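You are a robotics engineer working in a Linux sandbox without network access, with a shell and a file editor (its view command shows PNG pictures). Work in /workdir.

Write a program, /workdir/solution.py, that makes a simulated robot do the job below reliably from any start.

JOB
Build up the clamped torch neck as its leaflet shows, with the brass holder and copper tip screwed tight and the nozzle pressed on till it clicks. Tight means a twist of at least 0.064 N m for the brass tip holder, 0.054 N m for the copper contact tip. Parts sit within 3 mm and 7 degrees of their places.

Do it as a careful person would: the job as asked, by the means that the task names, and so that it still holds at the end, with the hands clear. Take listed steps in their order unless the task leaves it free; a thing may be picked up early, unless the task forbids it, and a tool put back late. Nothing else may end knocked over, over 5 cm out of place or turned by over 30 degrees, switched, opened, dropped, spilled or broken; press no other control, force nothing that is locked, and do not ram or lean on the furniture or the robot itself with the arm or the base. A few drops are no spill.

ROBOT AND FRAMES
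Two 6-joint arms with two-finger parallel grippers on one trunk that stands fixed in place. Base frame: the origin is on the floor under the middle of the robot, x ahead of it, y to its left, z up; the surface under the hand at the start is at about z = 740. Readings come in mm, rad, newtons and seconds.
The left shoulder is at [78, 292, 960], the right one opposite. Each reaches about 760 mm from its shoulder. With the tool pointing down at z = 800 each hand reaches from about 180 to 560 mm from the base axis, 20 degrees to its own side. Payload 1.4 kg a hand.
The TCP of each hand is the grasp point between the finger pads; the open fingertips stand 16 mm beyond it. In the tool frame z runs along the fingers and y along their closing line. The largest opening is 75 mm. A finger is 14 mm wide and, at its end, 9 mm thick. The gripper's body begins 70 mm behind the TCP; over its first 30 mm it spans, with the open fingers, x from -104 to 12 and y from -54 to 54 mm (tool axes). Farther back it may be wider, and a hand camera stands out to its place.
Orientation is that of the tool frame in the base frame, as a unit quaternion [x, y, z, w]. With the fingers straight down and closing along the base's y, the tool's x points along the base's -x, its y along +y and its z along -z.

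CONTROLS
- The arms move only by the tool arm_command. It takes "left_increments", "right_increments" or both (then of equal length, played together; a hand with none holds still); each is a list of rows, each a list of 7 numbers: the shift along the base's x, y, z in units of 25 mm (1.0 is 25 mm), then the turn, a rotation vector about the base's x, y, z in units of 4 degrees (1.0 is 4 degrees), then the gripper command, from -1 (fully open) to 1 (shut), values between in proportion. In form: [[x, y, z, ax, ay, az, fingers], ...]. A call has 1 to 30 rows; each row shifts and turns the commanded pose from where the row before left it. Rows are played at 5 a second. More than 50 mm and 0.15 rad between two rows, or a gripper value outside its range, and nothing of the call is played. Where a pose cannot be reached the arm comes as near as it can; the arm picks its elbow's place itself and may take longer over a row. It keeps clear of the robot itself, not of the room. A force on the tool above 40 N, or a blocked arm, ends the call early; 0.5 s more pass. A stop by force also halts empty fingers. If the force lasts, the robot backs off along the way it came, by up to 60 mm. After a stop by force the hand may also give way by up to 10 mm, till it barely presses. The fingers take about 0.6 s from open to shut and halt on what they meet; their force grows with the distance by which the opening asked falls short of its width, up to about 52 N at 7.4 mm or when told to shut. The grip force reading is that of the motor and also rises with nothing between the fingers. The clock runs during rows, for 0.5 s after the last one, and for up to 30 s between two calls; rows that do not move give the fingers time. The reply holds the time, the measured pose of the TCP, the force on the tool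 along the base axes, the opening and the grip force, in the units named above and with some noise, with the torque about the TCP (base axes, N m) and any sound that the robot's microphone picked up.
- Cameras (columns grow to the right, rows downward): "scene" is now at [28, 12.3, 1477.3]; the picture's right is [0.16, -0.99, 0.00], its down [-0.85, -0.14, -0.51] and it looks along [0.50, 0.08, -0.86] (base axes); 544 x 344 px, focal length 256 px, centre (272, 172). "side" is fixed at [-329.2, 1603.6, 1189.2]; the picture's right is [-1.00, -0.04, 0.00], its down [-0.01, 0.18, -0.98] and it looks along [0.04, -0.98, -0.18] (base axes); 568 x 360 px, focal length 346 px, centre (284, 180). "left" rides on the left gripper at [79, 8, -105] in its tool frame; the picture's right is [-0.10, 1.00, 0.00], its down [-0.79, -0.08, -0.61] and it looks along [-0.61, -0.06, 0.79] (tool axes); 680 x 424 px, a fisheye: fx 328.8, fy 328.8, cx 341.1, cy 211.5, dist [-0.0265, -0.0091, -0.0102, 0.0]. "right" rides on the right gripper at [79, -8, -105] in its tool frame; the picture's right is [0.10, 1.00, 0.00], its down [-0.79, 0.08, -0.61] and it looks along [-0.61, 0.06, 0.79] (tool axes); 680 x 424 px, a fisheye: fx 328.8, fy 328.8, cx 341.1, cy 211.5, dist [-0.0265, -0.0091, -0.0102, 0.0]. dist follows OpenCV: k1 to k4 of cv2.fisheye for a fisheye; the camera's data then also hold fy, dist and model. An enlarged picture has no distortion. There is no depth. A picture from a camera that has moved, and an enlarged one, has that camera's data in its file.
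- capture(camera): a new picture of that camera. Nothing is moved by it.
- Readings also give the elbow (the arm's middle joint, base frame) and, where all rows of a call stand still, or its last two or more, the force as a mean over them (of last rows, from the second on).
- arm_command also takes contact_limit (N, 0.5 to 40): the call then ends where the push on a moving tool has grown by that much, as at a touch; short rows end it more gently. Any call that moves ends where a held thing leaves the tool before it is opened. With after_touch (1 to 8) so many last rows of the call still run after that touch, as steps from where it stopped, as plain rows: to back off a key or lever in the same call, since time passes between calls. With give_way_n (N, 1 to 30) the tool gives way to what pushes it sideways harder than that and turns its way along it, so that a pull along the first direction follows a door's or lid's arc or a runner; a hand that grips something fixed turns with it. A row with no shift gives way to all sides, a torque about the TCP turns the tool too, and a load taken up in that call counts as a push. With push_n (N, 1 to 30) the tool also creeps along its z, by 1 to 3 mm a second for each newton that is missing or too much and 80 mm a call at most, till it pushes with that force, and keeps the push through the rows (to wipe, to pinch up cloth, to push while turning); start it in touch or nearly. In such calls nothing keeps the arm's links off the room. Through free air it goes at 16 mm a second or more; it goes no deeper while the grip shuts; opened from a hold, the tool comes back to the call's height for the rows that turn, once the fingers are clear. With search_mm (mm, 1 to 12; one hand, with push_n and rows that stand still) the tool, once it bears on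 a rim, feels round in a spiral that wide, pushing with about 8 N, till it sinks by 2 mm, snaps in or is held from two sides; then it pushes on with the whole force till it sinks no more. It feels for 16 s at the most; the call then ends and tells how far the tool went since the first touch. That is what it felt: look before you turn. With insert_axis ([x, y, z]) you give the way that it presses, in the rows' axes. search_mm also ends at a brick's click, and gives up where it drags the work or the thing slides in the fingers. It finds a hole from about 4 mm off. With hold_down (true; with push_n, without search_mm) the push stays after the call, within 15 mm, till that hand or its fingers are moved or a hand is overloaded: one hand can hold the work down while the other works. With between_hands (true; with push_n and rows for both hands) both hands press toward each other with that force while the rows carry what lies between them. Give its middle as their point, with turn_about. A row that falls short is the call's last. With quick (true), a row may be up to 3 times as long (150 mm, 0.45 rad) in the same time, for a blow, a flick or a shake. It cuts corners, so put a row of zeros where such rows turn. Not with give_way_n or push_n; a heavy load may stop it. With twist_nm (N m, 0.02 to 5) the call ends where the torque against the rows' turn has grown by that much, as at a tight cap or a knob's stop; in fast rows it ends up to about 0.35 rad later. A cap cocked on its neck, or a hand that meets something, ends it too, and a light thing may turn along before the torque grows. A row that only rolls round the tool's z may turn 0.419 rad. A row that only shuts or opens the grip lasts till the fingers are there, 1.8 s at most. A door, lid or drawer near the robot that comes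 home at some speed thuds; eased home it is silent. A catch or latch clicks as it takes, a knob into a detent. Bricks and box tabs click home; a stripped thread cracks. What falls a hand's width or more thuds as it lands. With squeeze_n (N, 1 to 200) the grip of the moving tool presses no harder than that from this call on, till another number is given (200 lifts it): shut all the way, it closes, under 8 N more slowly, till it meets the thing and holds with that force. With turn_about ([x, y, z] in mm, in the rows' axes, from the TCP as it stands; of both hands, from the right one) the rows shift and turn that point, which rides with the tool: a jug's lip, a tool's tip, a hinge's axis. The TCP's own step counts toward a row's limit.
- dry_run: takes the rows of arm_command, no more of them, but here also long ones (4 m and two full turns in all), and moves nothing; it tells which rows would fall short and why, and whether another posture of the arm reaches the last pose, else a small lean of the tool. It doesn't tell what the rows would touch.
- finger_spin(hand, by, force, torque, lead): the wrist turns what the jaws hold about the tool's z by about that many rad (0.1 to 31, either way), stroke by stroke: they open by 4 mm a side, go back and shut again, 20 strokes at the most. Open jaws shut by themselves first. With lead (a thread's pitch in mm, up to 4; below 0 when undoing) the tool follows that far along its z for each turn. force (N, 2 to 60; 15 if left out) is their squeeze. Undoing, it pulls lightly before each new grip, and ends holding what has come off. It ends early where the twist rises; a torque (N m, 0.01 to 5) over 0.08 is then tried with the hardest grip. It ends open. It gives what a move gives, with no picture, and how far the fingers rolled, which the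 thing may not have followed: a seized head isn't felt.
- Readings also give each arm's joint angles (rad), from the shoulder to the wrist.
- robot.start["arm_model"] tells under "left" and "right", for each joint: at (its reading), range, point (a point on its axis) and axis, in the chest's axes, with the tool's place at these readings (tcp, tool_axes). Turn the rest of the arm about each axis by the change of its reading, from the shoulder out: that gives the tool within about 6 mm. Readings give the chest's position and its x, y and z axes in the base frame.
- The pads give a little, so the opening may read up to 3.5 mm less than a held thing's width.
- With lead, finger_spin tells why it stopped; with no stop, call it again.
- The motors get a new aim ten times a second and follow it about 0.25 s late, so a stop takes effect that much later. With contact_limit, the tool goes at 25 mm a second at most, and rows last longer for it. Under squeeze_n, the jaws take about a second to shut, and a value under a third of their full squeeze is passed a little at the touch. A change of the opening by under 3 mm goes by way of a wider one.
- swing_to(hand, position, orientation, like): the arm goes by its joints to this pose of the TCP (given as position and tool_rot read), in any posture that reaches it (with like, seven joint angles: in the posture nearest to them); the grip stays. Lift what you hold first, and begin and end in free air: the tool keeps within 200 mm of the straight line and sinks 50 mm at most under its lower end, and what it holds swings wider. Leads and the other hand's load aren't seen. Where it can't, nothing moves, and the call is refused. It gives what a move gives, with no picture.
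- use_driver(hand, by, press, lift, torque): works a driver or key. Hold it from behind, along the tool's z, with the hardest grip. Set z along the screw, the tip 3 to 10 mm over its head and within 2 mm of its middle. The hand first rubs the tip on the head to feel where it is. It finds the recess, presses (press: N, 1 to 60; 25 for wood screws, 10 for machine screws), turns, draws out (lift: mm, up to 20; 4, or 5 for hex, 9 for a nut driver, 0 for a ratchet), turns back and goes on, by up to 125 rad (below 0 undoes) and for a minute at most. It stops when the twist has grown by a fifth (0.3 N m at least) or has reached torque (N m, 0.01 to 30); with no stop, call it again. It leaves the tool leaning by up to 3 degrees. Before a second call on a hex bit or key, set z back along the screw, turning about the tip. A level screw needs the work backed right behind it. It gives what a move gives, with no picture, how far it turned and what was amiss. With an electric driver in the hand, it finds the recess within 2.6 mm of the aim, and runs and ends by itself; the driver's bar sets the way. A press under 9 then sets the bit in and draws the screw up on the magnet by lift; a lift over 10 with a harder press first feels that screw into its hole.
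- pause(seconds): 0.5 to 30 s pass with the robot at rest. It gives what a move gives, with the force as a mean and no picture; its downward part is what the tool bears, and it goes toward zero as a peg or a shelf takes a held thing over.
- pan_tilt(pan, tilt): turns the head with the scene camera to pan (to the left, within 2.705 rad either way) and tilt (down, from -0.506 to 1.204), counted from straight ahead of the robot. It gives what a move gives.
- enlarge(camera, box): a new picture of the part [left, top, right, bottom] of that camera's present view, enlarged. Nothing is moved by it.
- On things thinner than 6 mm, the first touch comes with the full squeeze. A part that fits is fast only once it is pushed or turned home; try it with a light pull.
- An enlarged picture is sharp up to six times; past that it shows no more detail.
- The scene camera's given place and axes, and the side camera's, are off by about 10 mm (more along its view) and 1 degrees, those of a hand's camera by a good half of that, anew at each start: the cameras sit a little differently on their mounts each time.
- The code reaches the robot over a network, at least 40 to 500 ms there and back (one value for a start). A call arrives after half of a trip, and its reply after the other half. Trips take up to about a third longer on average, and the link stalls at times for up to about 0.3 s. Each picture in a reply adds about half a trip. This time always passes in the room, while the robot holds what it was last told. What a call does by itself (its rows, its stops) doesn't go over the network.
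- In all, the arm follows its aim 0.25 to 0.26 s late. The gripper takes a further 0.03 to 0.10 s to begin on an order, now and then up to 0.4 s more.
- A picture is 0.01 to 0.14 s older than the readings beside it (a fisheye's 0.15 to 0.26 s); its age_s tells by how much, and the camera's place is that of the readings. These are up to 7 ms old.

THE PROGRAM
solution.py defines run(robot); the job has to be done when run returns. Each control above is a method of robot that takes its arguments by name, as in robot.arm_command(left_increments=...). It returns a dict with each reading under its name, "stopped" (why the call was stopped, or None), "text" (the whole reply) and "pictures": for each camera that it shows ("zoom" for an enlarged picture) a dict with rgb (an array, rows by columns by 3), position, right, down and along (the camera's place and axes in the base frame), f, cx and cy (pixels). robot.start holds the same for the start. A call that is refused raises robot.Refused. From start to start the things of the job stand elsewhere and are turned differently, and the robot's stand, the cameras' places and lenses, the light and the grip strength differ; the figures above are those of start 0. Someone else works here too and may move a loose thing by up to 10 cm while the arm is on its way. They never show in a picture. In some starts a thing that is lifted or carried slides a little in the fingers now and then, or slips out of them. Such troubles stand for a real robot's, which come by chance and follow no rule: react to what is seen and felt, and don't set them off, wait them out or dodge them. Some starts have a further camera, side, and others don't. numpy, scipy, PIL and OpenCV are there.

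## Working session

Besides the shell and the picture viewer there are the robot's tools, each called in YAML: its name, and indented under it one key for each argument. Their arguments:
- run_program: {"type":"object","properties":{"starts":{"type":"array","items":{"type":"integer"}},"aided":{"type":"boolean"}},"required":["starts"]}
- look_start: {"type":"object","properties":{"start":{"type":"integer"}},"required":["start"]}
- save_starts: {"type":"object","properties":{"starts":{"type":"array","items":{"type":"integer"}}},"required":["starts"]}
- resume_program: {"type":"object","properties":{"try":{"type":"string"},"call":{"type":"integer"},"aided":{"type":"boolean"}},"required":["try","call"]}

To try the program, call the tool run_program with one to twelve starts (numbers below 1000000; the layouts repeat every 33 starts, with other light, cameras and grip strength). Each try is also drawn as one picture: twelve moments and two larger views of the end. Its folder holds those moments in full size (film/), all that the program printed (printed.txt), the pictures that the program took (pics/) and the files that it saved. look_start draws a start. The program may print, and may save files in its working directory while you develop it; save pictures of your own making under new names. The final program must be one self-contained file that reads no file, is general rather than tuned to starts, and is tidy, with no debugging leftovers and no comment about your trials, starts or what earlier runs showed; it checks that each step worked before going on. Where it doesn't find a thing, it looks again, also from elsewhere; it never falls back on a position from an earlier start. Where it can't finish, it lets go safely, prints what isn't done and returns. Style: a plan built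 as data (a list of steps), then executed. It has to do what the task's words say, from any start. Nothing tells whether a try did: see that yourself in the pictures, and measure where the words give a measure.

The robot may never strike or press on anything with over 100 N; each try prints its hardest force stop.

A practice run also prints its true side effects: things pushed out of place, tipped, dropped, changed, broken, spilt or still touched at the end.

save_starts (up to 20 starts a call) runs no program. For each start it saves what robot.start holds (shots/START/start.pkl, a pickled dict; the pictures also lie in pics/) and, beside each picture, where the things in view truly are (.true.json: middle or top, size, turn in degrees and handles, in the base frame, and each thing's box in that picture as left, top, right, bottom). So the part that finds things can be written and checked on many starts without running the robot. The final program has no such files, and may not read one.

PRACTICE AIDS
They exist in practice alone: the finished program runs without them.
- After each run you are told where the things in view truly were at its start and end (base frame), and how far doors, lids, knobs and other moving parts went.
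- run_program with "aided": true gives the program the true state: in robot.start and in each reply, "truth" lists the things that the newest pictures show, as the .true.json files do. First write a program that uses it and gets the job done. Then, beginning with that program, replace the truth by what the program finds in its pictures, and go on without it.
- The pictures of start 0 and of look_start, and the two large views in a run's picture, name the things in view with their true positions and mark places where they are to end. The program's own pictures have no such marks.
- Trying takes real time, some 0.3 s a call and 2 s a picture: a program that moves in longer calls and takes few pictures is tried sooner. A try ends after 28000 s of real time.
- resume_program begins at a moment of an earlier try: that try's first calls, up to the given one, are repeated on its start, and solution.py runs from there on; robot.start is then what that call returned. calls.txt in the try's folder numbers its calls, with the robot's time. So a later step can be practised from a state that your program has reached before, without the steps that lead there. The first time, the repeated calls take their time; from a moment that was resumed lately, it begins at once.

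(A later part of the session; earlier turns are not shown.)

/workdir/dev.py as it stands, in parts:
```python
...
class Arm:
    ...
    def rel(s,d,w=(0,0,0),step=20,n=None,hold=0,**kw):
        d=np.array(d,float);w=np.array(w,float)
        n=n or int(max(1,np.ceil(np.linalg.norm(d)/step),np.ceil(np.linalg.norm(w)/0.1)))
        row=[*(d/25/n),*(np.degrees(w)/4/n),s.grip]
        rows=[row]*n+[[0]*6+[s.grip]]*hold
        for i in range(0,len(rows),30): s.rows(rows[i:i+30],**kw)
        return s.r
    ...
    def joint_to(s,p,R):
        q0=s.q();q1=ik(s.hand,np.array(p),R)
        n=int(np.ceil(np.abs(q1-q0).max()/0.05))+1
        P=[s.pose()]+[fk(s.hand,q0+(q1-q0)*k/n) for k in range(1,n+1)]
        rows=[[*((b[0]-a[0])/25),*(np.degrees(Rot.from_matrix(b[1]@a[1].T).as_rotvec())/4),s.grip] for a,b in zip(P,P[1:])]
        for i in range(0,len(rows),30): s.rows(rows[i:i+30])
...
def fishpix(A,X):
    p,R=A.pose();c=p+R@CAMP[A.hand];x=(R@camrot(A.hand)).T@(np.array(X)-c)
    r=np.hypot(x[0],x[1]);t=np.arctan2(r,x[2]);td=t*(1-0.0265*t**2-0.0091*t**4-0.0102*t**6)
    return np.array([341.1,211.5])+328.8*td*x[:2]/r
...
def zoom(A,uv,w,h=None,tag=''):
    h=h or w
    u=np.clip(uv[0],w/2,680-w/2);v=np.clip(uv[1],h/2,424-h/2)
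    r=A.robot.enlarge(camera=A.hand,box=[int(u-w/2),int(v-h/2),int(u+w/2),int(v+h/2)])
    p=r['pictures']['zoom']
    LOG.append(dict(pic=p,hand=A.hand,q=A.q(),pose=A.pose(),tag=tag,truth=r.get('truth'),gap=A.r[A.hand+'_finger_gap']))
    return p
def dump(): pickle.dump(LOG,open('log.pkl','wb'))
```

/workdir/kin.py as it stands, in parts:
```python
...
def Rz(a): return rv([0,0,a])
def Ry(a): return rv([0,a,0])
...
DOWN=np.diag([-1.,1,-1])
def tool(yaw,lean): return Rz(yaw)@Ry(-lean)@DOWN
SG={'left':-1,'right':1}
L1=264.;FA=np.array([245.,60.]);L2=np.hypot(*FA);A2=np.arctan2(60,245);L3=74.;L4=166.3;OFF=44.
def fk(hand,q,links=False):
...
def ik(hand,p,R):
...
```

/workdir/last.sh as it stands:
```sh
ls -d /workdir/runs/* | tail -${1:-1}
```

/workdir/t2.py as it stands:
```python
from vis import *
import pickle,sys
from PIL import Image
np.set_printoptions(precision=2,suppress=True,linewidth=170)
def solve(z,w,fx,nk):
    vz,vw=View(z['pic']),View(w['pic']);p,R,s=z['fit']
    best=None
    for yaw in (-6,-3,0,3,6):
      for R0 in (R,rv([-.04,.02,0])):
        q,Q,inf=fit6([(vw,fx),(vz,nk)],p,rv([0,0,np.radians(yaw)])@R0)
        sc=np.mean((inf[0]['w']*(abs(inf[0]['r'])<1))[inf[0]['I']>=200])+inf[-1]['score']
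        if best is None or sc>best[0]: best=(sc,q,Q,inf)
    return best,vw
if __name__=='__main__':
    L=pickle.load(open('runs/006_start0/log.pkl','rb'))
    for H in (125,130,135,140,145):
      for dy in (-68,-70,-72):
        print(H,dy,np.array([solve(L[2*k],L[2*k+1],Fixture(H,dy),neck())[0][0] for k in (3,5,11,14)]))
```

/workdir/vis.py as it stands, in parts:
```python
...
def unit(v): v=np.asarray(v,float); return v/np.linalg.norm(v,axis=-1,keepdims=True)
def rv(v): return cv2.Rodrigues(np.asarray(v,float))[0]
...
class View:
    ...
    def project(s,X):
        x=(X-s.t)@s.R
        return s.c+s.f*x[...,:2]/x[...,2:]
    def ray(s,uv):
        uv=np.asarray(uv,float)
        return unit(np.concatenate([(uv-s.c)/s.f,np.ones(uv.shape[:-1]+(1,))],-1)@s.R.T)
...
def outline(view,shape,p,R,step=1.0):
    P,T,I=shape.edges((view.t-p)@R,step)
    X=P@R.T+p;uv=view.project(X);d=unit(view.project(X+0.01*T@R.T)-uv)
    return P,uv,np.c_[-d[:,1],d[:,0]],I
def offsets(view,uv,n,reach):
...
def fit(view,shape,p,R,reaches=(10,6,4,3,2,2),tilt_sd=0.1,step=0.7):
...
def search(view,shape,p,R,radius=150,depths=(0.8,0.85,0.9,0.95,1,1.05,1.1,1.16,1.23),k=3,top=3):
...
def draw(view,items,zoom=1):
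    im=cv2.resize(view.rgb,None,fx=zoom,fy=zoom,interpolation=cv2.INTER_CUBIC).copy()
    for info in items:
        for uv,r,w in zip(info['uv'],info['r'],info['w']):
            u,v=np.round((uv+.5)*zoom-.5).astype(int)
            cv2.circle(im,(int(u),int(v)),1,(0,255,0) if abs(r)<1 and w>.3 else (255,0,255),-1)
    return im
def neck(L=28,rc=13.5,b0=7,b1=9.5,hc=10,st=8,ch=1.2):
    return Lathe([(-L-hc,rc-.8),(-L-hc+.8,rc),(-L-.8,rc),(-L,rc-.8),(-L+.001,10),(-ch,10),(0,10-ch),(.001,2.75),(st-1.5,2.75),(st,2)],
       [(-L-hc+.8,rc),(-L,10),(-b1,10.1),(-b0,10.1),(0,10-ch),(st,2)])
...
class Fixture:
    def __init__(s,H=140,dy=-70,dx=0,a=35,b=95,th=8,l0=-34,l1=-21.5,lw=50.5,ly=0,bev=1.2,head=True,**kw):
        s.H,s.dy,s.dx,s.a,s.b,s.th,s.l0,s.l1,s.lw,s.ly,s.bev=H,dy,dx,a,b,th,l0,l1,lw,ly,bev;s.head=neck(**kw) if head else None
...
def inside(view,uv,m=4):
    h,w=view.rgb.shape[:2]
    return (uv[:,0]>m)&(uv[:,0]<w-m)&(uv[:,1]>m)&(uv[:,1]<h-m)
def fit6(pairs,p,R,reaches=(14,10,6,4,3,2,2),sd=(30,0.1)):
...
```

View /workdir/v/a.png

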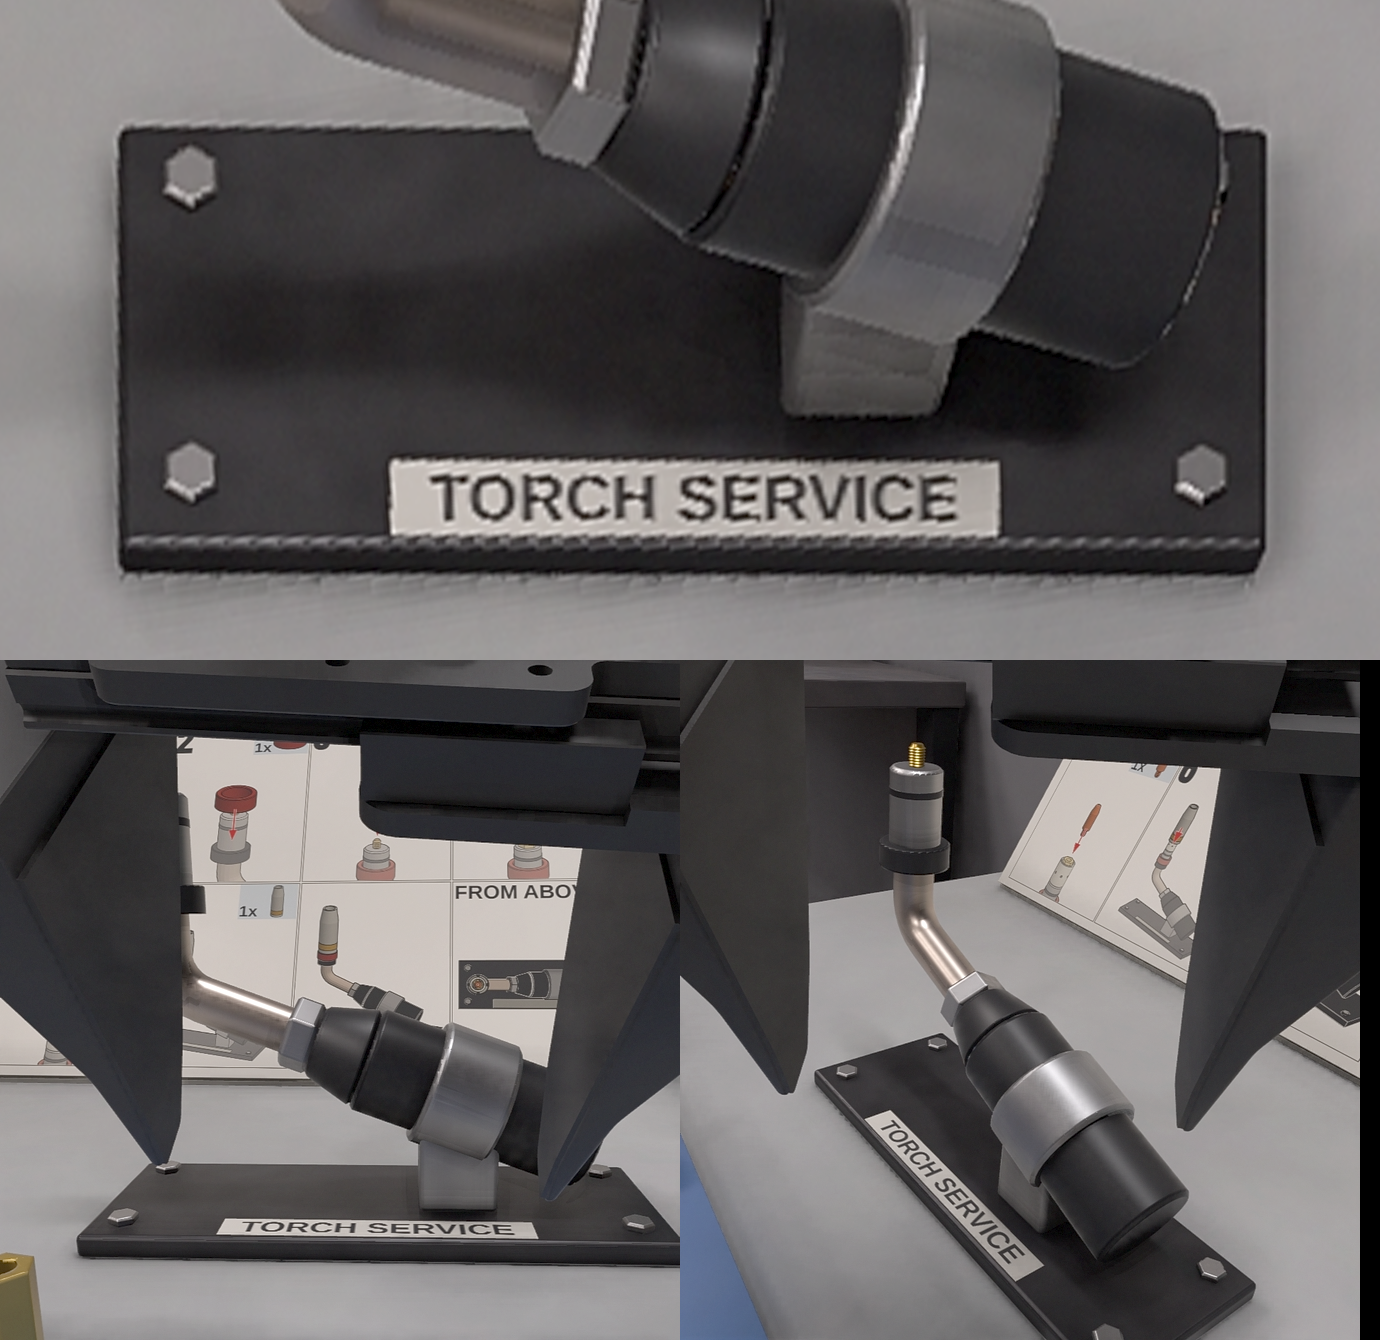

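```bash
cd /workdir
sed -i 's/H=140,dy=-70,dx=0,a=35,b=95,th=8,l0=-34,l1=-21.5/H=145,dy=-70,dx=0,a=35,b=95,th=8.1,l0=-33.25,l1=-20.6/' vis.py
cat > t4.py <<'EOF'
from t2 import *
out={}
for run in ('006_start0','006_start33'):
    L=pickle.load(open(f'runs/{run}/log.pkl','rb'))
    for k in range(60):
        z,w=L[2*k],L[2*k+1]
        if z['fit'][2]<0.5:
            vz=View(z['pic']);good=[L[2*j]['fit'][0] for j in range(60) if L[2*j]['hand']==z['hand'] and L[2*j]['fit'][2]>.55]
            R0=rv([-.04,.01,0]);c=search(vz,neck(),np.mean(good,0),R0,radius=200,depths=np.arange(.94,1.061,.015),top=4)
            q,Rq,info=max((fit(vz,neck(),q,R0,reaches=(5,4,3,2,2),tilt_sd=0.02) for s,q in c),key=lambda x:x[2]['score']);z['fit']=(q,Rq,info['score'])
        b,vw=solve(z,w,Fixture(),neck())
        out[run,k]=dict(hand=z['hand'],q=z['q'],pose=z['pose'],camR=vw.R,camt=vw.t,p=b[1],R=b[2],score=b[0])
    print(np.array([out[run,k]['score'] for k in range(60)]))
pickle.dump(out,open('poses.pkl','wb'))
EOF
time python3 t4.py
```

```text
[1.54 1.51 1.56 1.59 1.61 1.53 1.54 1.53 1.46 1.5  1.56 1.47 1.23 1.36 1.56 1.48 1.47 1.52 1.36 1.45 1.52 1.58 1.45 1.45 1.68 1.41 1.46 1.2  1.39 1.26 1.55 1.64 1.75
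 1.76 1.62 1.62 1.39 1.65 1.54 1.41 1.44 1.43 1.51 1.44 1.48 1.55 1.45 1.55 1.47 1.48 1.55 1.54 1.31 1.51 1.55 1.28 1.54 1.54 1.31 1.61]
[1.54 1.48 1.55 1.53 1.54 1.51 1.56 1.54 1.43 1.5  1.4  1.56 1.23 1.49 1.51 1.51 1.49 1.59 1.32 1.5  1.53 1.57 1.48 1.48 1.62 1.41 1.44 1.25 1.3  1.25 1.57 1.58 1.55
 1.56 1.46 1.57 1.31 1.49 1.53 1.45 1.43 1.45 1.56 1.31 1.45 1.57 1.51 1.31 1.45 1.39 1.58 1.52 1.57 1.51 1.23 1.52 1.46 1.54 1.57 1.39]
real	4m1.301s
user	3m59.430s
sys	0m0.815s
```

```bash
cd /workdir; cat > t5.py <<'EOF'
from kin import *
import pickle
from scipy.optimize import least_squares
np.set_printoptions(precision=2,suppress=True,linewidth=170)
O=pickle.load(open('poses.pkl','rb'))
N=np.array([558,-25,885.])
def logm(R): return Rot.from_matrix(R).as_rotvec()
def axes(h,q):
    s=SG[h];p,R,P=fk(h,q,True)
    n=Rz(s*q[0])@[0,1,0];pit=Rz(s*q[0])@Ry(q[1]+q[2]+q[3]-np.pi)
    A=np.array([[0,0,s],n,n,n,-s*pit[:,0],s*R[:,2]]);B=np.array([[60,-300*s,960],P[0],P[1],P[2],P[3],P[3]])
    return p,R,P,A,B
def torques(h,q):
    p,R,P,A,B=axes(h,q)
    M=[(1,(P[0]+P[1])/2,1.2),(2,(P[1]+P[2])/2,1.0),(3,(P[2]+P[3])/2,.45),(4,P[3]+R[:,2]*20,.4),(5,P[3]+R[:,2]*80+R[:,0]*10,.7)]
    return np.array([sum(m*9.81e-3*A[j]@np.cross(c-B[j],[0,0,-1]) for l,c,m in M if l>=j) for j in range(6)])
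def data(run,h):
    D=[v for (r,k),v in O.items() if r==run and v['hand']==h]
    Rm=Rot.from_matrix([v['pose'][1].T@v['camR'] for v in D]).mean().as_matrix();tm=np.mean([v['pose'][1].T@(v['camt']-v['pose'][0]) for v in D],0)
    prev=None
    for v in D:
        R=v['camR']@Rm.T;v['qq']=ik(h,v['camt']-R@tm,R);v['tau']=torques(h,v['qq'])
        v['dir']=np.sign(v['qq']-prev) if prev is not None else np.zeros(6);prev=v['qq']
        v['cR']=v['R'].T@v['camR'];v['ct']=N+v['R'].T@(v['camt']-v['p'])
    return D,Rm,tm
def model(x,v,h,Rm,tm,opt):
    q=v['qq']+np.radians(x[:6]+(x[12:18]*v['tau'] if 'sag' in opt else 0)+(x[18:24]*v['dir'] if 'dir' in opt else 0)+(x[30:36]*(v['qq']-[.5,.6,1.4,.6,1.6,0]) if 'gain' in opt else 0))
    p,R=fk(h,q)
    t=p+R@(tm+x[6:9]);Rc=R@rv(np.radians(x[9:12]))@Rm
    if 'base' in opt:
        B=rv(np.radians(x[27:30]));t=N+B@(t-N)+x[24:27];Rc=B@Rc
    return t,Rc
def res(x,D,h,Rm,tm,opt):
    r=[]
    for v in D:
        t,Rc=model(x,v,h,Rm,tm,opt)
        a=t+Rc@v['cR'].T@(N-v['ct'])-N
        r.append(np.r_[a,np.degrees(logm(Rc@v['cR'].T))*3])
    return np.array(r)
if __name__=='__main__':
  for run in ('006_start0','006_start33'):
    for h in ('right','left'):
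        D,Rm,tm=data(run,h)
        print(run,h,tm,np.round(Rm,4).tolist())
        for opt in ([],['sag'],['sag','dir'],['sag','base'],['sag','gain']):
            s=least_squares(lambda x:np.r_[res(x,D,h,Rm,tm,opt).ravel(),x*0.05],np.zeros(36),loss='soft_l1',f_scale=0.5)
            r=res(s.x,D,h,Rm,tm,opt);x=s.x
            print(' ',opt,'mad',1.48*np.median(abs(r),0)/[1,1,1,3,3,3],'\n     dq',x[:6],'cam',x[6:12],*[f'{n} {x[a:a+6]}' for n,a in (('sag',12),('dir',18),('base',24),('gain',30)) if n in opt])
EOF
time python3 t5.py
```

```text
006_start0 right [  79.06   -6.83 -104.71] [[0.0974, -0.7868, -0.6095], [0.9952, 0.0764, 0.0604], [-0.0009, -0.6125, 0.7905]]
  [] mad [2.04 1.76 3.31 0.26 0.4  0.29] 
     dq [ 0.27 -2.81  3.66 -4.94 -0.51  1.79] cam [  7.49   0.32 -12.22   0.59  -0.24   0.32]
  ['sag'] mad [1.92 2.15 0.66 0.39 0.39 0.27] 
     dq [ 0.2  -5.38  6.13 -5.01 -0.66  1.72] cam [  6.14   0.36 -13.09   0.67   0.15   0.29] sag [-0.    0.21 -0.33 -0.67 -0.66  2.55]
  ['sag', 'dir'] mad [1.69 1.37 0.79 0.44 0.44 0.3 ] 
     dq [ 0.23 -5.09  5.78 -5.24 -0.61  1.69] cam [  5.39   0.35 -14.8    0.68   0.02   0.33] sag [ 0.    0.2  -0.25 -0.55  0.31  2.25] dir [-0.13 -0.13 -0.1   0.12  0.01 -0.04]
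  ['sag', 'base'] mad [0.97 1.37 0.44 0.18 0.24 0.21] 
     dq [-0.05  0.61  0.94 -4.87 -0.76  0.47] cam [ -0.31  -0.39 -14.94  -0.06   0.66   1.37] sag [-0.    0.03 -0.09 -0.42 -1.41 -5.66] base [-15.23  -4.94   9.14   0.08  -1.25  -0.4 ]
  ['sag', 'gain'] mad [1.65 1.31 0.5  0.29 0.21 0.29] 
     dq [  0.3  -10.09  16.3   -6.96  -0.62   1.6 ] cam [  1.91   0.4  -15.87   0.55   0.25   0.5 ] sag [ 0.    0.65 -1.83 -0.06 -8.14  1.07] gain [ 1.06 -6.01 -3.15 -1.94 -2.99  0.19]
006_start0 left [  79.87    7.37 -105.5 ] [[-0.0981, -0.7873, -0.6087], [0.9952, -0.0782, -0.0593], [-0.0009, -0.6116, 0.7912]]
  [] mad [1.06 1.43 1.42 0.21 0.18 0.2 ] 
     dq [ 0.16  1.27 -1.    1.41  1.68 -2.52] cam [-0.27  0.97  0.62 -0.1   0.75  0.32]
  ['sag'] mad [0.97 1.11 0.56 0.21 0.31 0.24] 
     dq [ 0.13  2.19 -2.25  1.14  1.53 -2.51] cam [ 0.28  1.    0.05 -0.2   0.88  0.33] sag [-0.   -0.07  0.18  0.3  -0.73 -7.12]
  ['sag', 'dir'] mad [0.6  0.73 0.45 0.19 0.32 0.21] 
     dq [ 0.12  2.48 -2.23  1.24  1.55 -2.43] cam [ 0.51  0.93 -1.16 -0.18  0.81  0.43] sag [-0.   -0.08  0.14  0.2  -0.35 -7.42] dir [-0.14 -0.02  0.01  0.   -0.02 -0.06]
  ['sag', 'base'] mad [0.73 1.17 0.49 0.23 0.2  0.18] 
     dq [ 0.12  0.59 -0.06  1.32  1.47 -2.37] cam [ 3.15  1.09  1.09 -0.06  0.77  0.34] sag [ 0.   -0.02  0.05 -0.   -0.15 -3.2 ] base [ 5.83 -3.52  2.85  0.07 -0.39  0.01]
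  ['sag', 'gain'] mad [0.6  1.21 0.46 0.25 0.23 0.26] 
     dq [ 0.13  5.39 -6.81  2.24  1.45 -2.43] cam [ 2.11  1.03  1.51 -0.21  1.04  0.41] sag [ 0.   -0.4   0.89 -0.44 -5.24 -4.98] gain [ 0.02  4.18  1.78  0.67 -1.77 -0.22]
006_start33 right [  79.26   -8.41 -103.68] [[0.0974, -0.7875, -0.6086], [0.9952, 0.0772, 0.0594], [0.0002, -0.6115, 0.7913]]
  [] mad [2.29 2.28 3.7  0.22 0.34 0.32] 
     dq [ 0.4  -3.13  4.29 -5.45 -0.33  4.03] cam [  4.48   2.06 -15.01   0.97  -0.23  -1.22]
  ['sag'] mad [1.9  2.7  0.77 0.32 0.41 0.24] 
     dq [ 0.38 -6.11  6.43 -5.1  -0.48  3.96] cam [  3.55   2.08 -13.76   1.1   -0.05  -1.19] sag [ 0.    0.23 -0.29 -0.55  0.59  8.03]
  ['sag', 'dir'] mad [1.66 1.54 0.82 0.34 0.44 0.35] 
     dq [ 0.4  -5.63  5.15 -5.04 -0.5   3.88] cam [  3.28   2.01 -14.74   1.14  -0.28  -1.09] sag [-0.    0.2  -0.07 -0.52  1.7   1.6 ] dir [-0.13 -0.05 -0.1   0.04  0.02  0.03]
  ['sag', 'base'] mad [1.07 1.26 0.61 0.24 0.18 0.25] 
     dq [ 0.02 -0.5   1.95 -5.1  -0.67  2.38] cam [ -2.24   1.24 -15.23   0.42   0.3   -0.02] sag [-0.    0.05 -0.28 -0.03 -1.    3.05] base [-18.71  -5.33   0.84  -0.38  -0.23  -0.49]
  ['sag', 'gain'] mad [1.31 1.26 0.64 0.25 0.27 0.34] 
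     dq [ 0.45 -7.23 14.87 -7.57 -0.61  3.76] cam [ -0.97   2.19 -18.22   1.13  -0.05  -0.95] sag [-0.    0.35 -1.5   0.66 -5.71  9.71] gain [ 1.04 -4.05 -3.21 -1.39 -2.35  0.43]
006_start33 left [  79.29    8.87 -104.97] [[-0.0972, -0.7875, -0.6085], [0.9953, -0.0764, -0.0601], [0.0008, -0.6115, 0.7912]]
  [] mad [1.46 1.38 0.86 0.3  0.18 0.27] 
     dq [ 0.22  1.3  -1.47  2.03  1.76 -1.41] cam [-4.69 -0.25 -2.11  0.69 -0.04  1.28]
  ['sag'] mad [1.06 1.33 0.58 0.42 0.24 0.31] 
     dq [ 0.19  1.64 -0.44  1.73  1.66 -1.44] cam [-4.16 -0.2  -2.42  0.64  0.    1.28] sag [ 0.   -0.02 -0.21  0.38 -0.51  1.09]
  ['sag', 'dir'] mad [1.14 0.92 0.43 0.4  0.21 0.28] 
     dq [ 0.25  1.75 -0.17  1.69  1.71 -1.43] cam [-4.33 -0.21 -3.67  0.62 -0.06  1.25] sag [ 0.   -0.01 -0.28  0.35 -0.18  0.75] dir [-0.15 -0.04  0.03  0.   -0.08 -0.11]
  ['sag', 'base'] mad [0.72 0.93 0.61 0.24 0.14 0.27] 
     dq [ 0.15 -1.21  2.92  1.48  1.41 -0.72] cam [ 0.67 -0.26  0.42  0.58 -0.19  1.39] sag [ 0.    0.06 -0.46  0.28 -0.28  1.62] base [ 5.97 -3.54 -2.9   0.9   0.24 -0.38]
  ['sag', 'gain'] mad [0.85 1.02 0.41 0.35 0.24 0.27] 
     dq [ 0.23  2.24 -3.87  2.    1.62 -1.36] cam [-1.61 -0.1   1.24  0.62  0.53  1.33] sag [-0.   -0.14  0.34  0.75 -5.52  2.94] gain [ 0.45  4.13  2.91  2.06 -1.65 -0.41]
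real	2m34.584s
user	2m33.338s
sys	0m0.208s
```

```bash
cd /workdir; cat > cal.py <<'EOF'
import numpy as np, cv2
from kin import SG,L1,L3,L4,OFF,DOWN
def rv(v): return cv2.Rodrigues(np.asarray(v,float))[0]
def logm(R): return cv2.Rodrigues(R)[0].ravel()
LINKS=np.array([[20,0,0],[0,0,L1],[245,0,60],[0,0,-L3],[0,0,0],[-OFF,0,-L4]],float)
ZERO=np.array([0,0,np.pi/2,np.pi/2,np.pi/2,0])
def chain(h,q,x,dirn,tau):
    s=SG[h];AX=np.array([[0,0,s],[0,1,0],[0,1,0],[0,1,0],[-s,0,0],[0,0,-s]],float)
    R=np.eye(3);p=np.array([60,-300.*s,960]);cols=[];J=[]
    for i in range(7):
        p=p+R@x[6*i:6*i+3]
        cols+=[(np.zeros(3),R[:,k]) for k in range(3)]+[(R[:,k],-np.cross(R[:,k],p)) for k in range(3)]
        R=R@rv(x[6*i+3:6*i+6])
        if i==6: break
        a=R@AX[i];J.append(np.r_[a,-np.cross(a,p)])
        R=R@rv(AX[i]*(q[i]-ZERO[i]+x[42+i]*tau[i]+x[48+i]*dirn[i]));p=p+R@LINKS[i]
    J=np.array(J)
    return p,R@DOWN,np.vstack([np.array([np.r_[c] for c in cols]),J*tau[:,None],J*dirn[:,None]]).T
EOF
cat > t6.py <<'EOF'
from t5 import *
from cal import chain
def calib(D,h,Rm,tm,sd,rs=np.array([.25,.25,.25,.6,.6,.6])):
    x=np.zeros(54);rs=np.r_[np.radians(rs[:3]),rs[3:]]
    for it in range(8):
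        Js=[];r=[]
        for v in D:
            p,R,J=chain(h,v['qq'],x,v['dir'],v['tau']);t=p+R@tm;Rc=R@Rm;E=v['cR']@Rc.T
            n=t+E.T@(N-v['ct'])
            r.append(np.r_[logm(E),N-n]);Js.append(np.vstack([J[:3],J[3:]+np.cross(J[:3].T,n).T]))
        r=np.array(r);Js=np.array(Js);w=1/(1+((r/rs)**2).sum(1)/12) if it>1 else np.ones(len(D))
        A=(Js/rs[:,None]*np.sqrt(w)[:,None,None]).reshape(-1,54);b=(r/rs*np.sqrt(w)[:,None]).ravel()
        x=x+np.linalg.solve(A.T@A+np.diag(1/sd**2),A.T@b-x/sd**2)
    return x,r*np.r_[[57.3]*3,1,1,1]
def prior(t=5,a=0.5,j=3,sag=0.3,back=0.2,base=10):
    sd=np.tile(np.r_[[t]*3,np.radians([a]*3)],7);sd[:3]=base;sd[36:39]=10;sd[39:42]=np.radians(1.5)
    for i,k in enumerate((2,1,1,1,0,2)): sd[6*i+3+k]=np.radians(j)
    return np.r_[sd,np.radians([sag]*6),np.radians([back]*6)]
if __name__=='__main__':
  for run in ('006_start0','006_start33'):
    for h in ('right','left'):
        D,Rm,tm=data(run,h)
        x,r=calib(D,h,Rm,tm,prior())
        print(run,h,'mad',1.48*np.median(abs(r),0))
        X=x[:42].reshape(7,6)*np.r_[1,1,1,[57.3]*3];print(np.c_[X,np.r_[x[42:48],0]*57.3,np.r_[x[48:],0]*57.3])
EOF
time python3 t6.py
```

```text
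006_start0 right mad [0.21 0.26 0.2  0.65 0.52 0.52]
[[-23.66 -14.42  -4.09  -0.3   -0.68   0.04   0.    -0.1 ]
 [  4.82   0.88  -0.97  -0.04  -0.14  -0.     0.04  -0.05]
 [  0.07   0.88   1.8    0.13  -0.26  -0.09  -0.04  -0.01]
 [  2.47   0.88  -1.64  -0.01  -3.71  -0.19  -0.2    0.04]
 [  1.43   0.89   2.62   0.95  -0.08   0.16  -0.22   0.06]
 [  1.44  -0.47   2.09   0.03  -0.05  -1.7   -0.    -0.04]
 [ -0.4   -0.89   8.34  -0.2    0.33  -0.44   0.     0.  ]]
006_start0 left mad [0.26 0.19 0.19 0.5  0.41 0.45]
[[-0.42  2.43  0.61  0.1  -0.24 -0.19  0.   -0.15]
 [ 1.58 -0.4   0.15  0.04  0.74 -0.   -0.01 -0.04]
 [ 0.2  -0.4   4.1   0.16  0.4   0.19 -0.04 -0.02]
 [ 3.09 -0.39  1.36  0.08  1.33 -0.11 -0.16 -0.01]
 [-0.01 -0.38  1.49  1.35  0.04  0.24 -0.04 -0.02]
 [-0.01 -0.65 -0.89  0.04 -0.18 -2.15 -0.    0.  ]
 [-5.42  0.54 -3.57  0.05  0.72 -0.53  0.    0.  ]]
006_start33 right mad [0.25 0.24 0.21 0.78 0.79 0.69]
[[-27.21  -6.03  -5.2   -0.68  -0.51   0.35   0.    -0.1 ]
 [  2.86  -0.5   -1.26   0.04  -0.28   0.01   0.04   0.02]
 [  0.08  -0.5    1.68   0.23  -0.42  -0.46  -0.09   0.02]
 [  2.15  -0.49  -1.45   0.06  -3.47  -0.24  -0.18  -0.02]
 [  1.53  -0.49   3.35   1.19  -0.08   0.04  -0.09   0.03]
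 [  1.53  -2.21   2.51   0.03  -0.02  -2.19  -0.     0.  ]
 [  2.06   1.87  10.04  -0.64   0.14  -0.51   0.     0.  ]]
006_start33 left mad [0.17 0.08 0.26 0.61 0.37 0.3 ]
[[-5.19  7.66 -1.82  0.6  -0.39 -0.65  0.   -0.15]
 [ 4.12  0.38 -0.47  0.24 -0.32 -0.02  0.05 -0.06]
 [-0.74  0.38  8.07 -0.    0.91 -0.12 -0.15 -0.03]
 [ 5.33  0.38  1.96 -0.06  1.92 -0.02 -0.1  -0.02]
 [-0.21  0.38  1.57  1.31  0.05  0.29  0.01 -0.05]
 [-0.21  0.49 -0.66  0.04 -0.13 -1.64  0.    0.01]
 [ 1.38 -4.02 -2.64 -0.57 -0.06 -0.48  0.    0.  ]]
real	0m5.860s
user	0m5.210s
sys	0m0.268s
```

```bash
cd /workdir
cat > solution.py <<'EOF'
import sys; sys.path.insert(0,'/workdir')
from dev import *
from vis import *
def run(robot):
    arms={h:Arm(robot,h) for h in ('left','right')}
    B=arms['left'];B.joint_to([330,330,900],tool(-0.8,0.5))
    A=arms['right']
    P=np.array([420,-130,850.])
    A.joint_to(P,tool(0,0))
    for g in (-1,-0.3,0.4,1):
        A.grip=g;A.rel([0,0,0],n=5)
        zoom(A,(346,190),230,tag='fing')
    B.rel([0,0,0])
    B.joint_to([420,60,925],tool(-1.57,0.75))
    zoom(B,fishpix(B,P+[0,0,50]),280,tag='side')
    zoom(B,fishpix(B,P),80,tag='side')
    A.rel([0,0,0]);A.grip=-0.3;A.joint_to(P,tool(1.57,0));
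    zoom(B,fishpix(B,P+[0,0,50]),280,tag='front')
    zoom(B,fishpix(B,P),100,tag='front')
    dump()
EOF
```

```text
(no output)
```

run_program:
  starts: [0]
  aided: true

```text
start 0: the program ran to its end; ended at 31 s after 18 calls; force stops 0; side effects: none; picture: runs/008_start0/film.png
truly, at the start (base frame, mm): insulator ring middle [408.0, 93.0, 746.0], turned -136.0 degrees; gas diffuser middle [459.0, 75.0, 752.0], turned -45.0 degrees; brass tip holder middle [443.0, -22.0, 765.0], turned -133.0 degrees; copper contact tip middle [357.0, -93.0, 757.0], turned 73.0 degrees; conical nozzle middle [393.0, 172.0, 778.0], turned 147.0 degrees; yellow control lead middle [407.0, -370.0, 745.0]; blue peg board middle [421.0, -129.0, 753.0], turned -94.0 degrees; yellow plug middle [523.0, -340.0, 749.0], turned -90.0 degrees; black power lead middle [408.0, -505.0, 746.0]; yellow plug middle [523.0, -400.0, 749.0], turned -90.0 degrees; black plug middle [523.0, -475.0, 751.0], turned -90.0 degrees; black plug middle [523.0, -535.0, 751.0], turned -90.0 degrees
truly, at the end (base frame, mm): insulator ring middle [408.0, 93.0, 746.0], turned -136.0 degrees; gas diffuser middle [459.0, 75.0, 752.0], turned -45.0 degrees; brass tip holder middle [443.0, -22.0, 765.0], turned -133.0 degrees; copper contact tip middle [357.0, -93.0, 757.0], turned 73.0 degrees; conical nozzle middle [393.0, 172.0, 778.0], turned 147.0 degrees; blue peg board middle [421.0, -129.0, 753.0], turned -94.0 degrees; yellow plug middle [523.0, -340.0, 749.0], turned -90.0 degrees; yellow control lead middle [407.0, -370.0, 745.0]; yellow plug middle [523.0, -400.0, 749.0], turned -90.0 degrees; black plug middle [523.0, -475.0, 751.0], turned -90.0 degrees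; black power lead middle [408.0, -505.0, 746.0]; leaflet middle [849.0, -36.0, 873.0], turned -92.0 degrees; black plug middle [523.0, -535.0, 751.0], turned -90.0 degrees
```

```bash
cd /workdir; D=$(sh last.sh); python3 - <<EOF
import pickle,numpy as np
from PIL import Image
L=pickle.load(open('$D/log.pkl','rb'))
print([e['gap'] for e in L])
ims=[Image.fromarray(e['pic']['rgb'][::-1,::-1]).point(lambda x:255*(x/255)**0.55) for e in L]
M=Image.new('RGB',(1360,1360))
for k,i in enumerate(ims[4:]): M.paste(i,(k%2*680,k//2*680))
M.save('v/a.png')
M=Image.new('RGB',(1360,900))
for k,i in enumerate(ims[:4]): M.paste(i.crop((0,50,680,500)),(k%2*680,k//2*450))
M.save('v/b.png')
EOF
```

```text
[75.1, 49.1, 23.2, 0.1, 74.9, 74.9, 74.9, 74.9]
```

View /workdir/v/a.png

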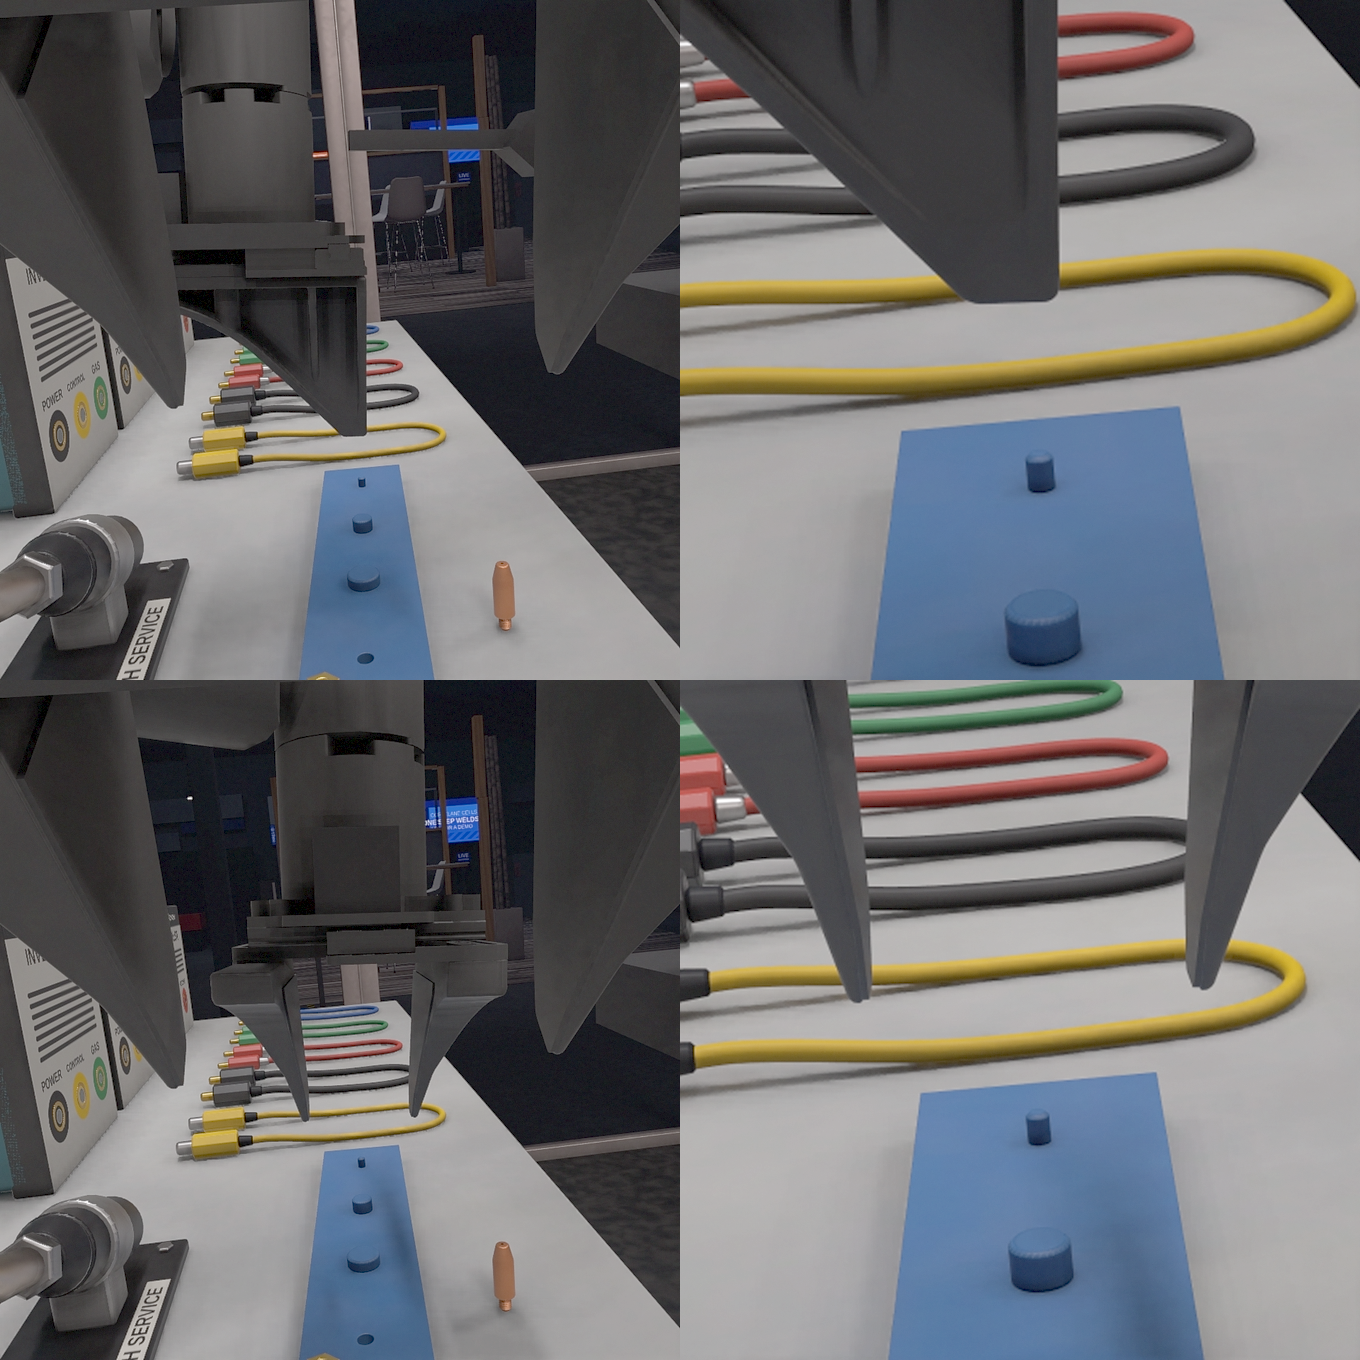

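View /workdir/v/b.png

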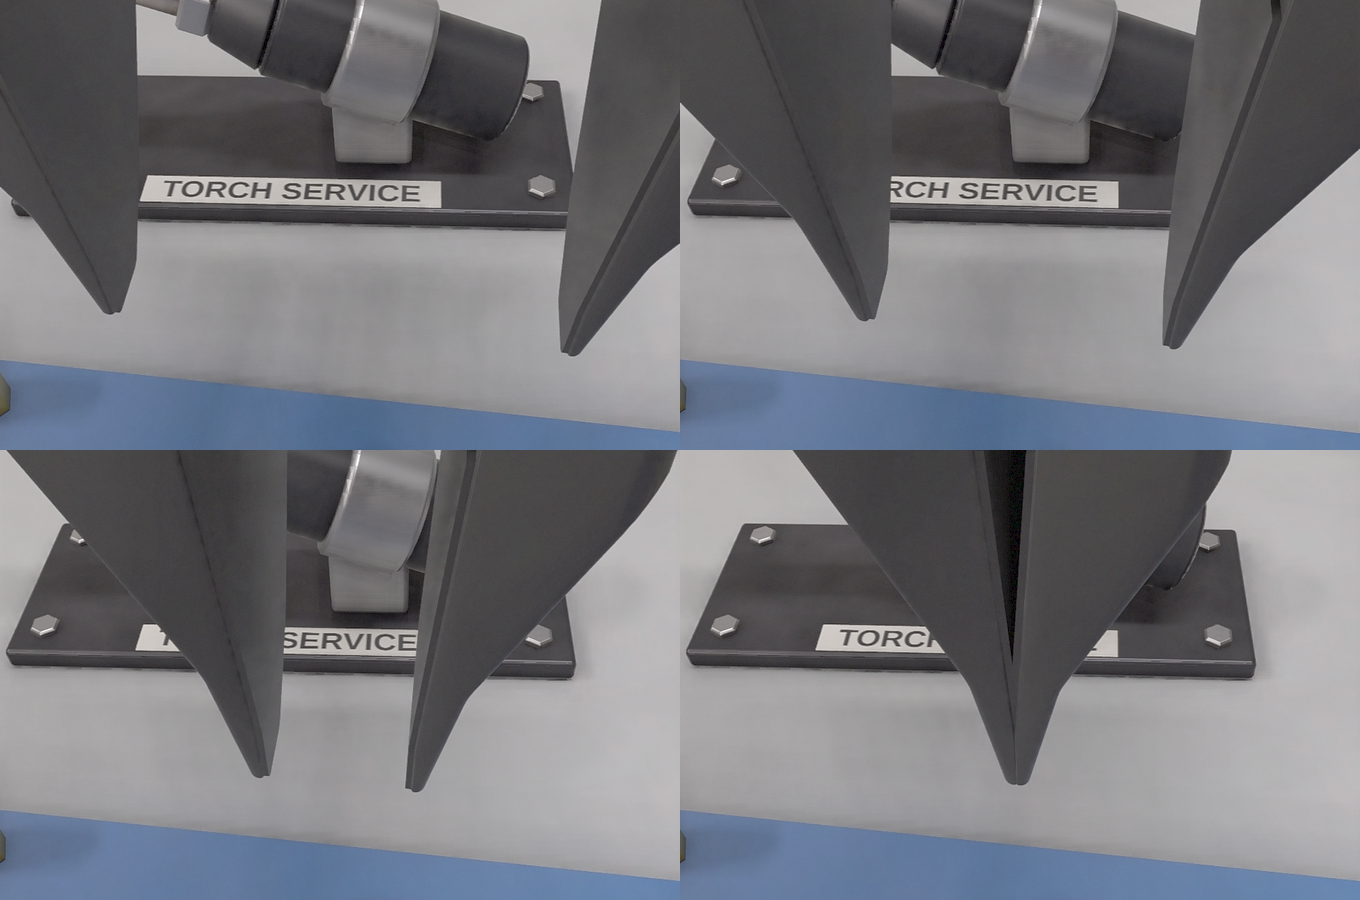

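```bash
cd /workdir
cat > t7.py <<'EOF'
from vis import *
import pickle
from scipy.optimize import least_squares
from PIL import Image
np.set_printoptions(precision=2,suppress=True,linewidth=170)
L=pickle.load(open('runs/008_start0/log.pkl','rb'))[:4]
V=[]
for e in L:
    v=View(e['pic']);p,R=e['pose'];v.t=R.T@(v.t-p);v.R=R.T@v.R;V.append(v)
def px(k,u,v): return np.array([679-(u-(k%2)*680),679-(v-(k//2)*450+50)])
obs={'knee':[(0,1,35,218),(0,-1,650,270),(2,1,202,677),(2,-1,472,692),(3,1,972,688),(3,-1,1058,692)],
 'inner':[(0,1,137,263),(0,-1,559,302),(1,1,887,270),(1,-1,1165,297),(2,1,280,728)],
 'tip':[(0,1,112,313),(0,-1,571,356),(1,1,868,321),(1,-1,1173,349),(2,1,262,777),(2,-1,416,792)]}
for n,o in obs.items():
    def f(x): return np.concatenate([V[k].project(np.array([x[0],x[3]+s*(x[1]+L[k]['gap']/2),x[2]]))-px(k,u,v) for k,s,u,v in o])
    s=least_squares(f,np.zeros(4));print(n,s.x,abs(s.fun).max())
print(V[0].t)
def onx(k,u,v,x): d=V[k].ray(px(k,u,v));return V[k].t+d*(x-V[k].t[0])/d[0]
for u,v in ((793,450),(1175,540),(1215,485),(1000,540),(1024,540),(1010,780),(1027,780)): print(onx(3,u,v,5))
EOF
python3 t7.py
```

```text
knee [ 7.25  6.75 -5.67  3.67] 7.064130891081106
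inner [-5.07  0.24 23.69  3.88] 2.9196298919739547
tip [ 6.    1.51 22.93  3.83] 2.567682947749347
[  79.64   -6.35 -104.68]
[  5.    27.98 -43.91]
[  5.   -15.33 -34.29]
[  5.   -18.59 -42.75]
[  5.     5.28 -32.38]
[  5.     2.38 -32.65]
[ 5.    5.48 23.8 ]
[ 5.    2.55 23.32]
```

```bash
cd /workdir; cat > t8.py <<'EOF'
from vis import *
import pickle
from scipy.optimize import least_squares
from PIL import Image
np.set_printoptions(precision=2,suppress=True,linewidth=170)
L=pickle.load(open('runs/008_start0/log.pkl','rb'))[:3]
V=[]
for e in L:
    v=View(e['pic']);p,R=e['pose'];v.t=R.T@(v.t-p);v.R=R.T@v.R;V.append(v)
class Fingers:
    def __init__(s,g,x): s.g=g;s.x=x
    def edges(s,C,step=1):
        P=[];T=[];I=[];x=s.x
        for sg in (1,-1):
            for k,(a,b) in enumerate((([7,x[0],15],[7,x[1],-12]),([7,x[2],-14],[7,x[3],-32]),([6,x[4],16],[-4,x[4],16]),([-6,x[5],14.5],[-30,x[6],-9]),([6.5,0.3,16],[6.5,2.3,16]))):
                a=np.array(a,float);b=np.array(b,float);a[1]=sg*(a[1]+s.g/2);b[1]=sg*(b[1]+s.g/2)
                if k in(2,3) and sg*C[1]>s.g/2-3: continue
                n=(20,12,10,20,5)[k];u=np.linspace(0.1,.9,n)[:,None];P.append(a+u*(b-a));T.append(np.tile(unit(b-a),(n,1)));I+=[k]*n
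        return np.vstack(P),np.vstack(T),np.array(I)
x=np.array([3,6.7,7.5,15,0.2,0.2,1.]);t=np.array([-1,3.8,7.])
for reach in (8,5,4,3,3):
    M=[]
    for v,e in zip(V,L):
        P,uv,n,I=outline(v,Fingers(e['gap'],x),t,np.eye(3));d,w=offsets(v,uv,n,reach);M.append((uv+d[:,None]*n,n,w*inside(v,uv)))
    def f(y): return np.concatenate([w*((outline(v,Fingers(e['gap'],y[3:]),y[:3],np.eye(3))[1]-g)*n).sum(1) for v,e,(g,n,w) in zip(V,L,M)]+[[100*(y[7]-0.0)]])
    s=least_squares(f,np.r_[t,x],loss='cauchy',f_scale=0.7);t,x=s.x[:3],s.x[3:];print(t,x,np.mean(abs(s.fun)))
ims=[]
for v,e in zip(V[:2],L):
    p,R,inf=fit6([(v,Fingers(e['gap'],x))],t,np.eye(3),sd=(30,1e-4));print(p,inf[0]['score'])
    ims.append(draw(v,inf,2)[::-1,::-1][300:850])
Image.fromarray(np.vstack(ims)).point(lambda x:255*(x/255)**0.6).save('v/a.png')
EOF
python3 t8.py
```

```text
[-1.13  4.04  6.76] [ 2.92  7.73  8.82 16.35  0.   -0.13  0.94] 0.8037276769841066
[-1.12  4.06  6.88] [ 2.91  7.77  8.8  16.28  0.   -0.13  0.94] 0.6269726744514575
[-1.12  4.06  6.86] [ 2.92  7.77  8.81 16.29  0.   -0.12  0.94] 0.5722510285658158
[-1.18  4.06  6.82] [ 2.96  7.81  8.89 16.35 -0.   -0.11  0.94] 0.5094645299205678
[-1.19  4.06  6.82] [ 2.97  7.82  8.9  16.36 -0.   -0.11  0.94] 0.5006180975511507
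[-1.14  4.01  6.63] 0.7805730529294702
[-1.35  4.06  7.16] 0.8105547028357422
```

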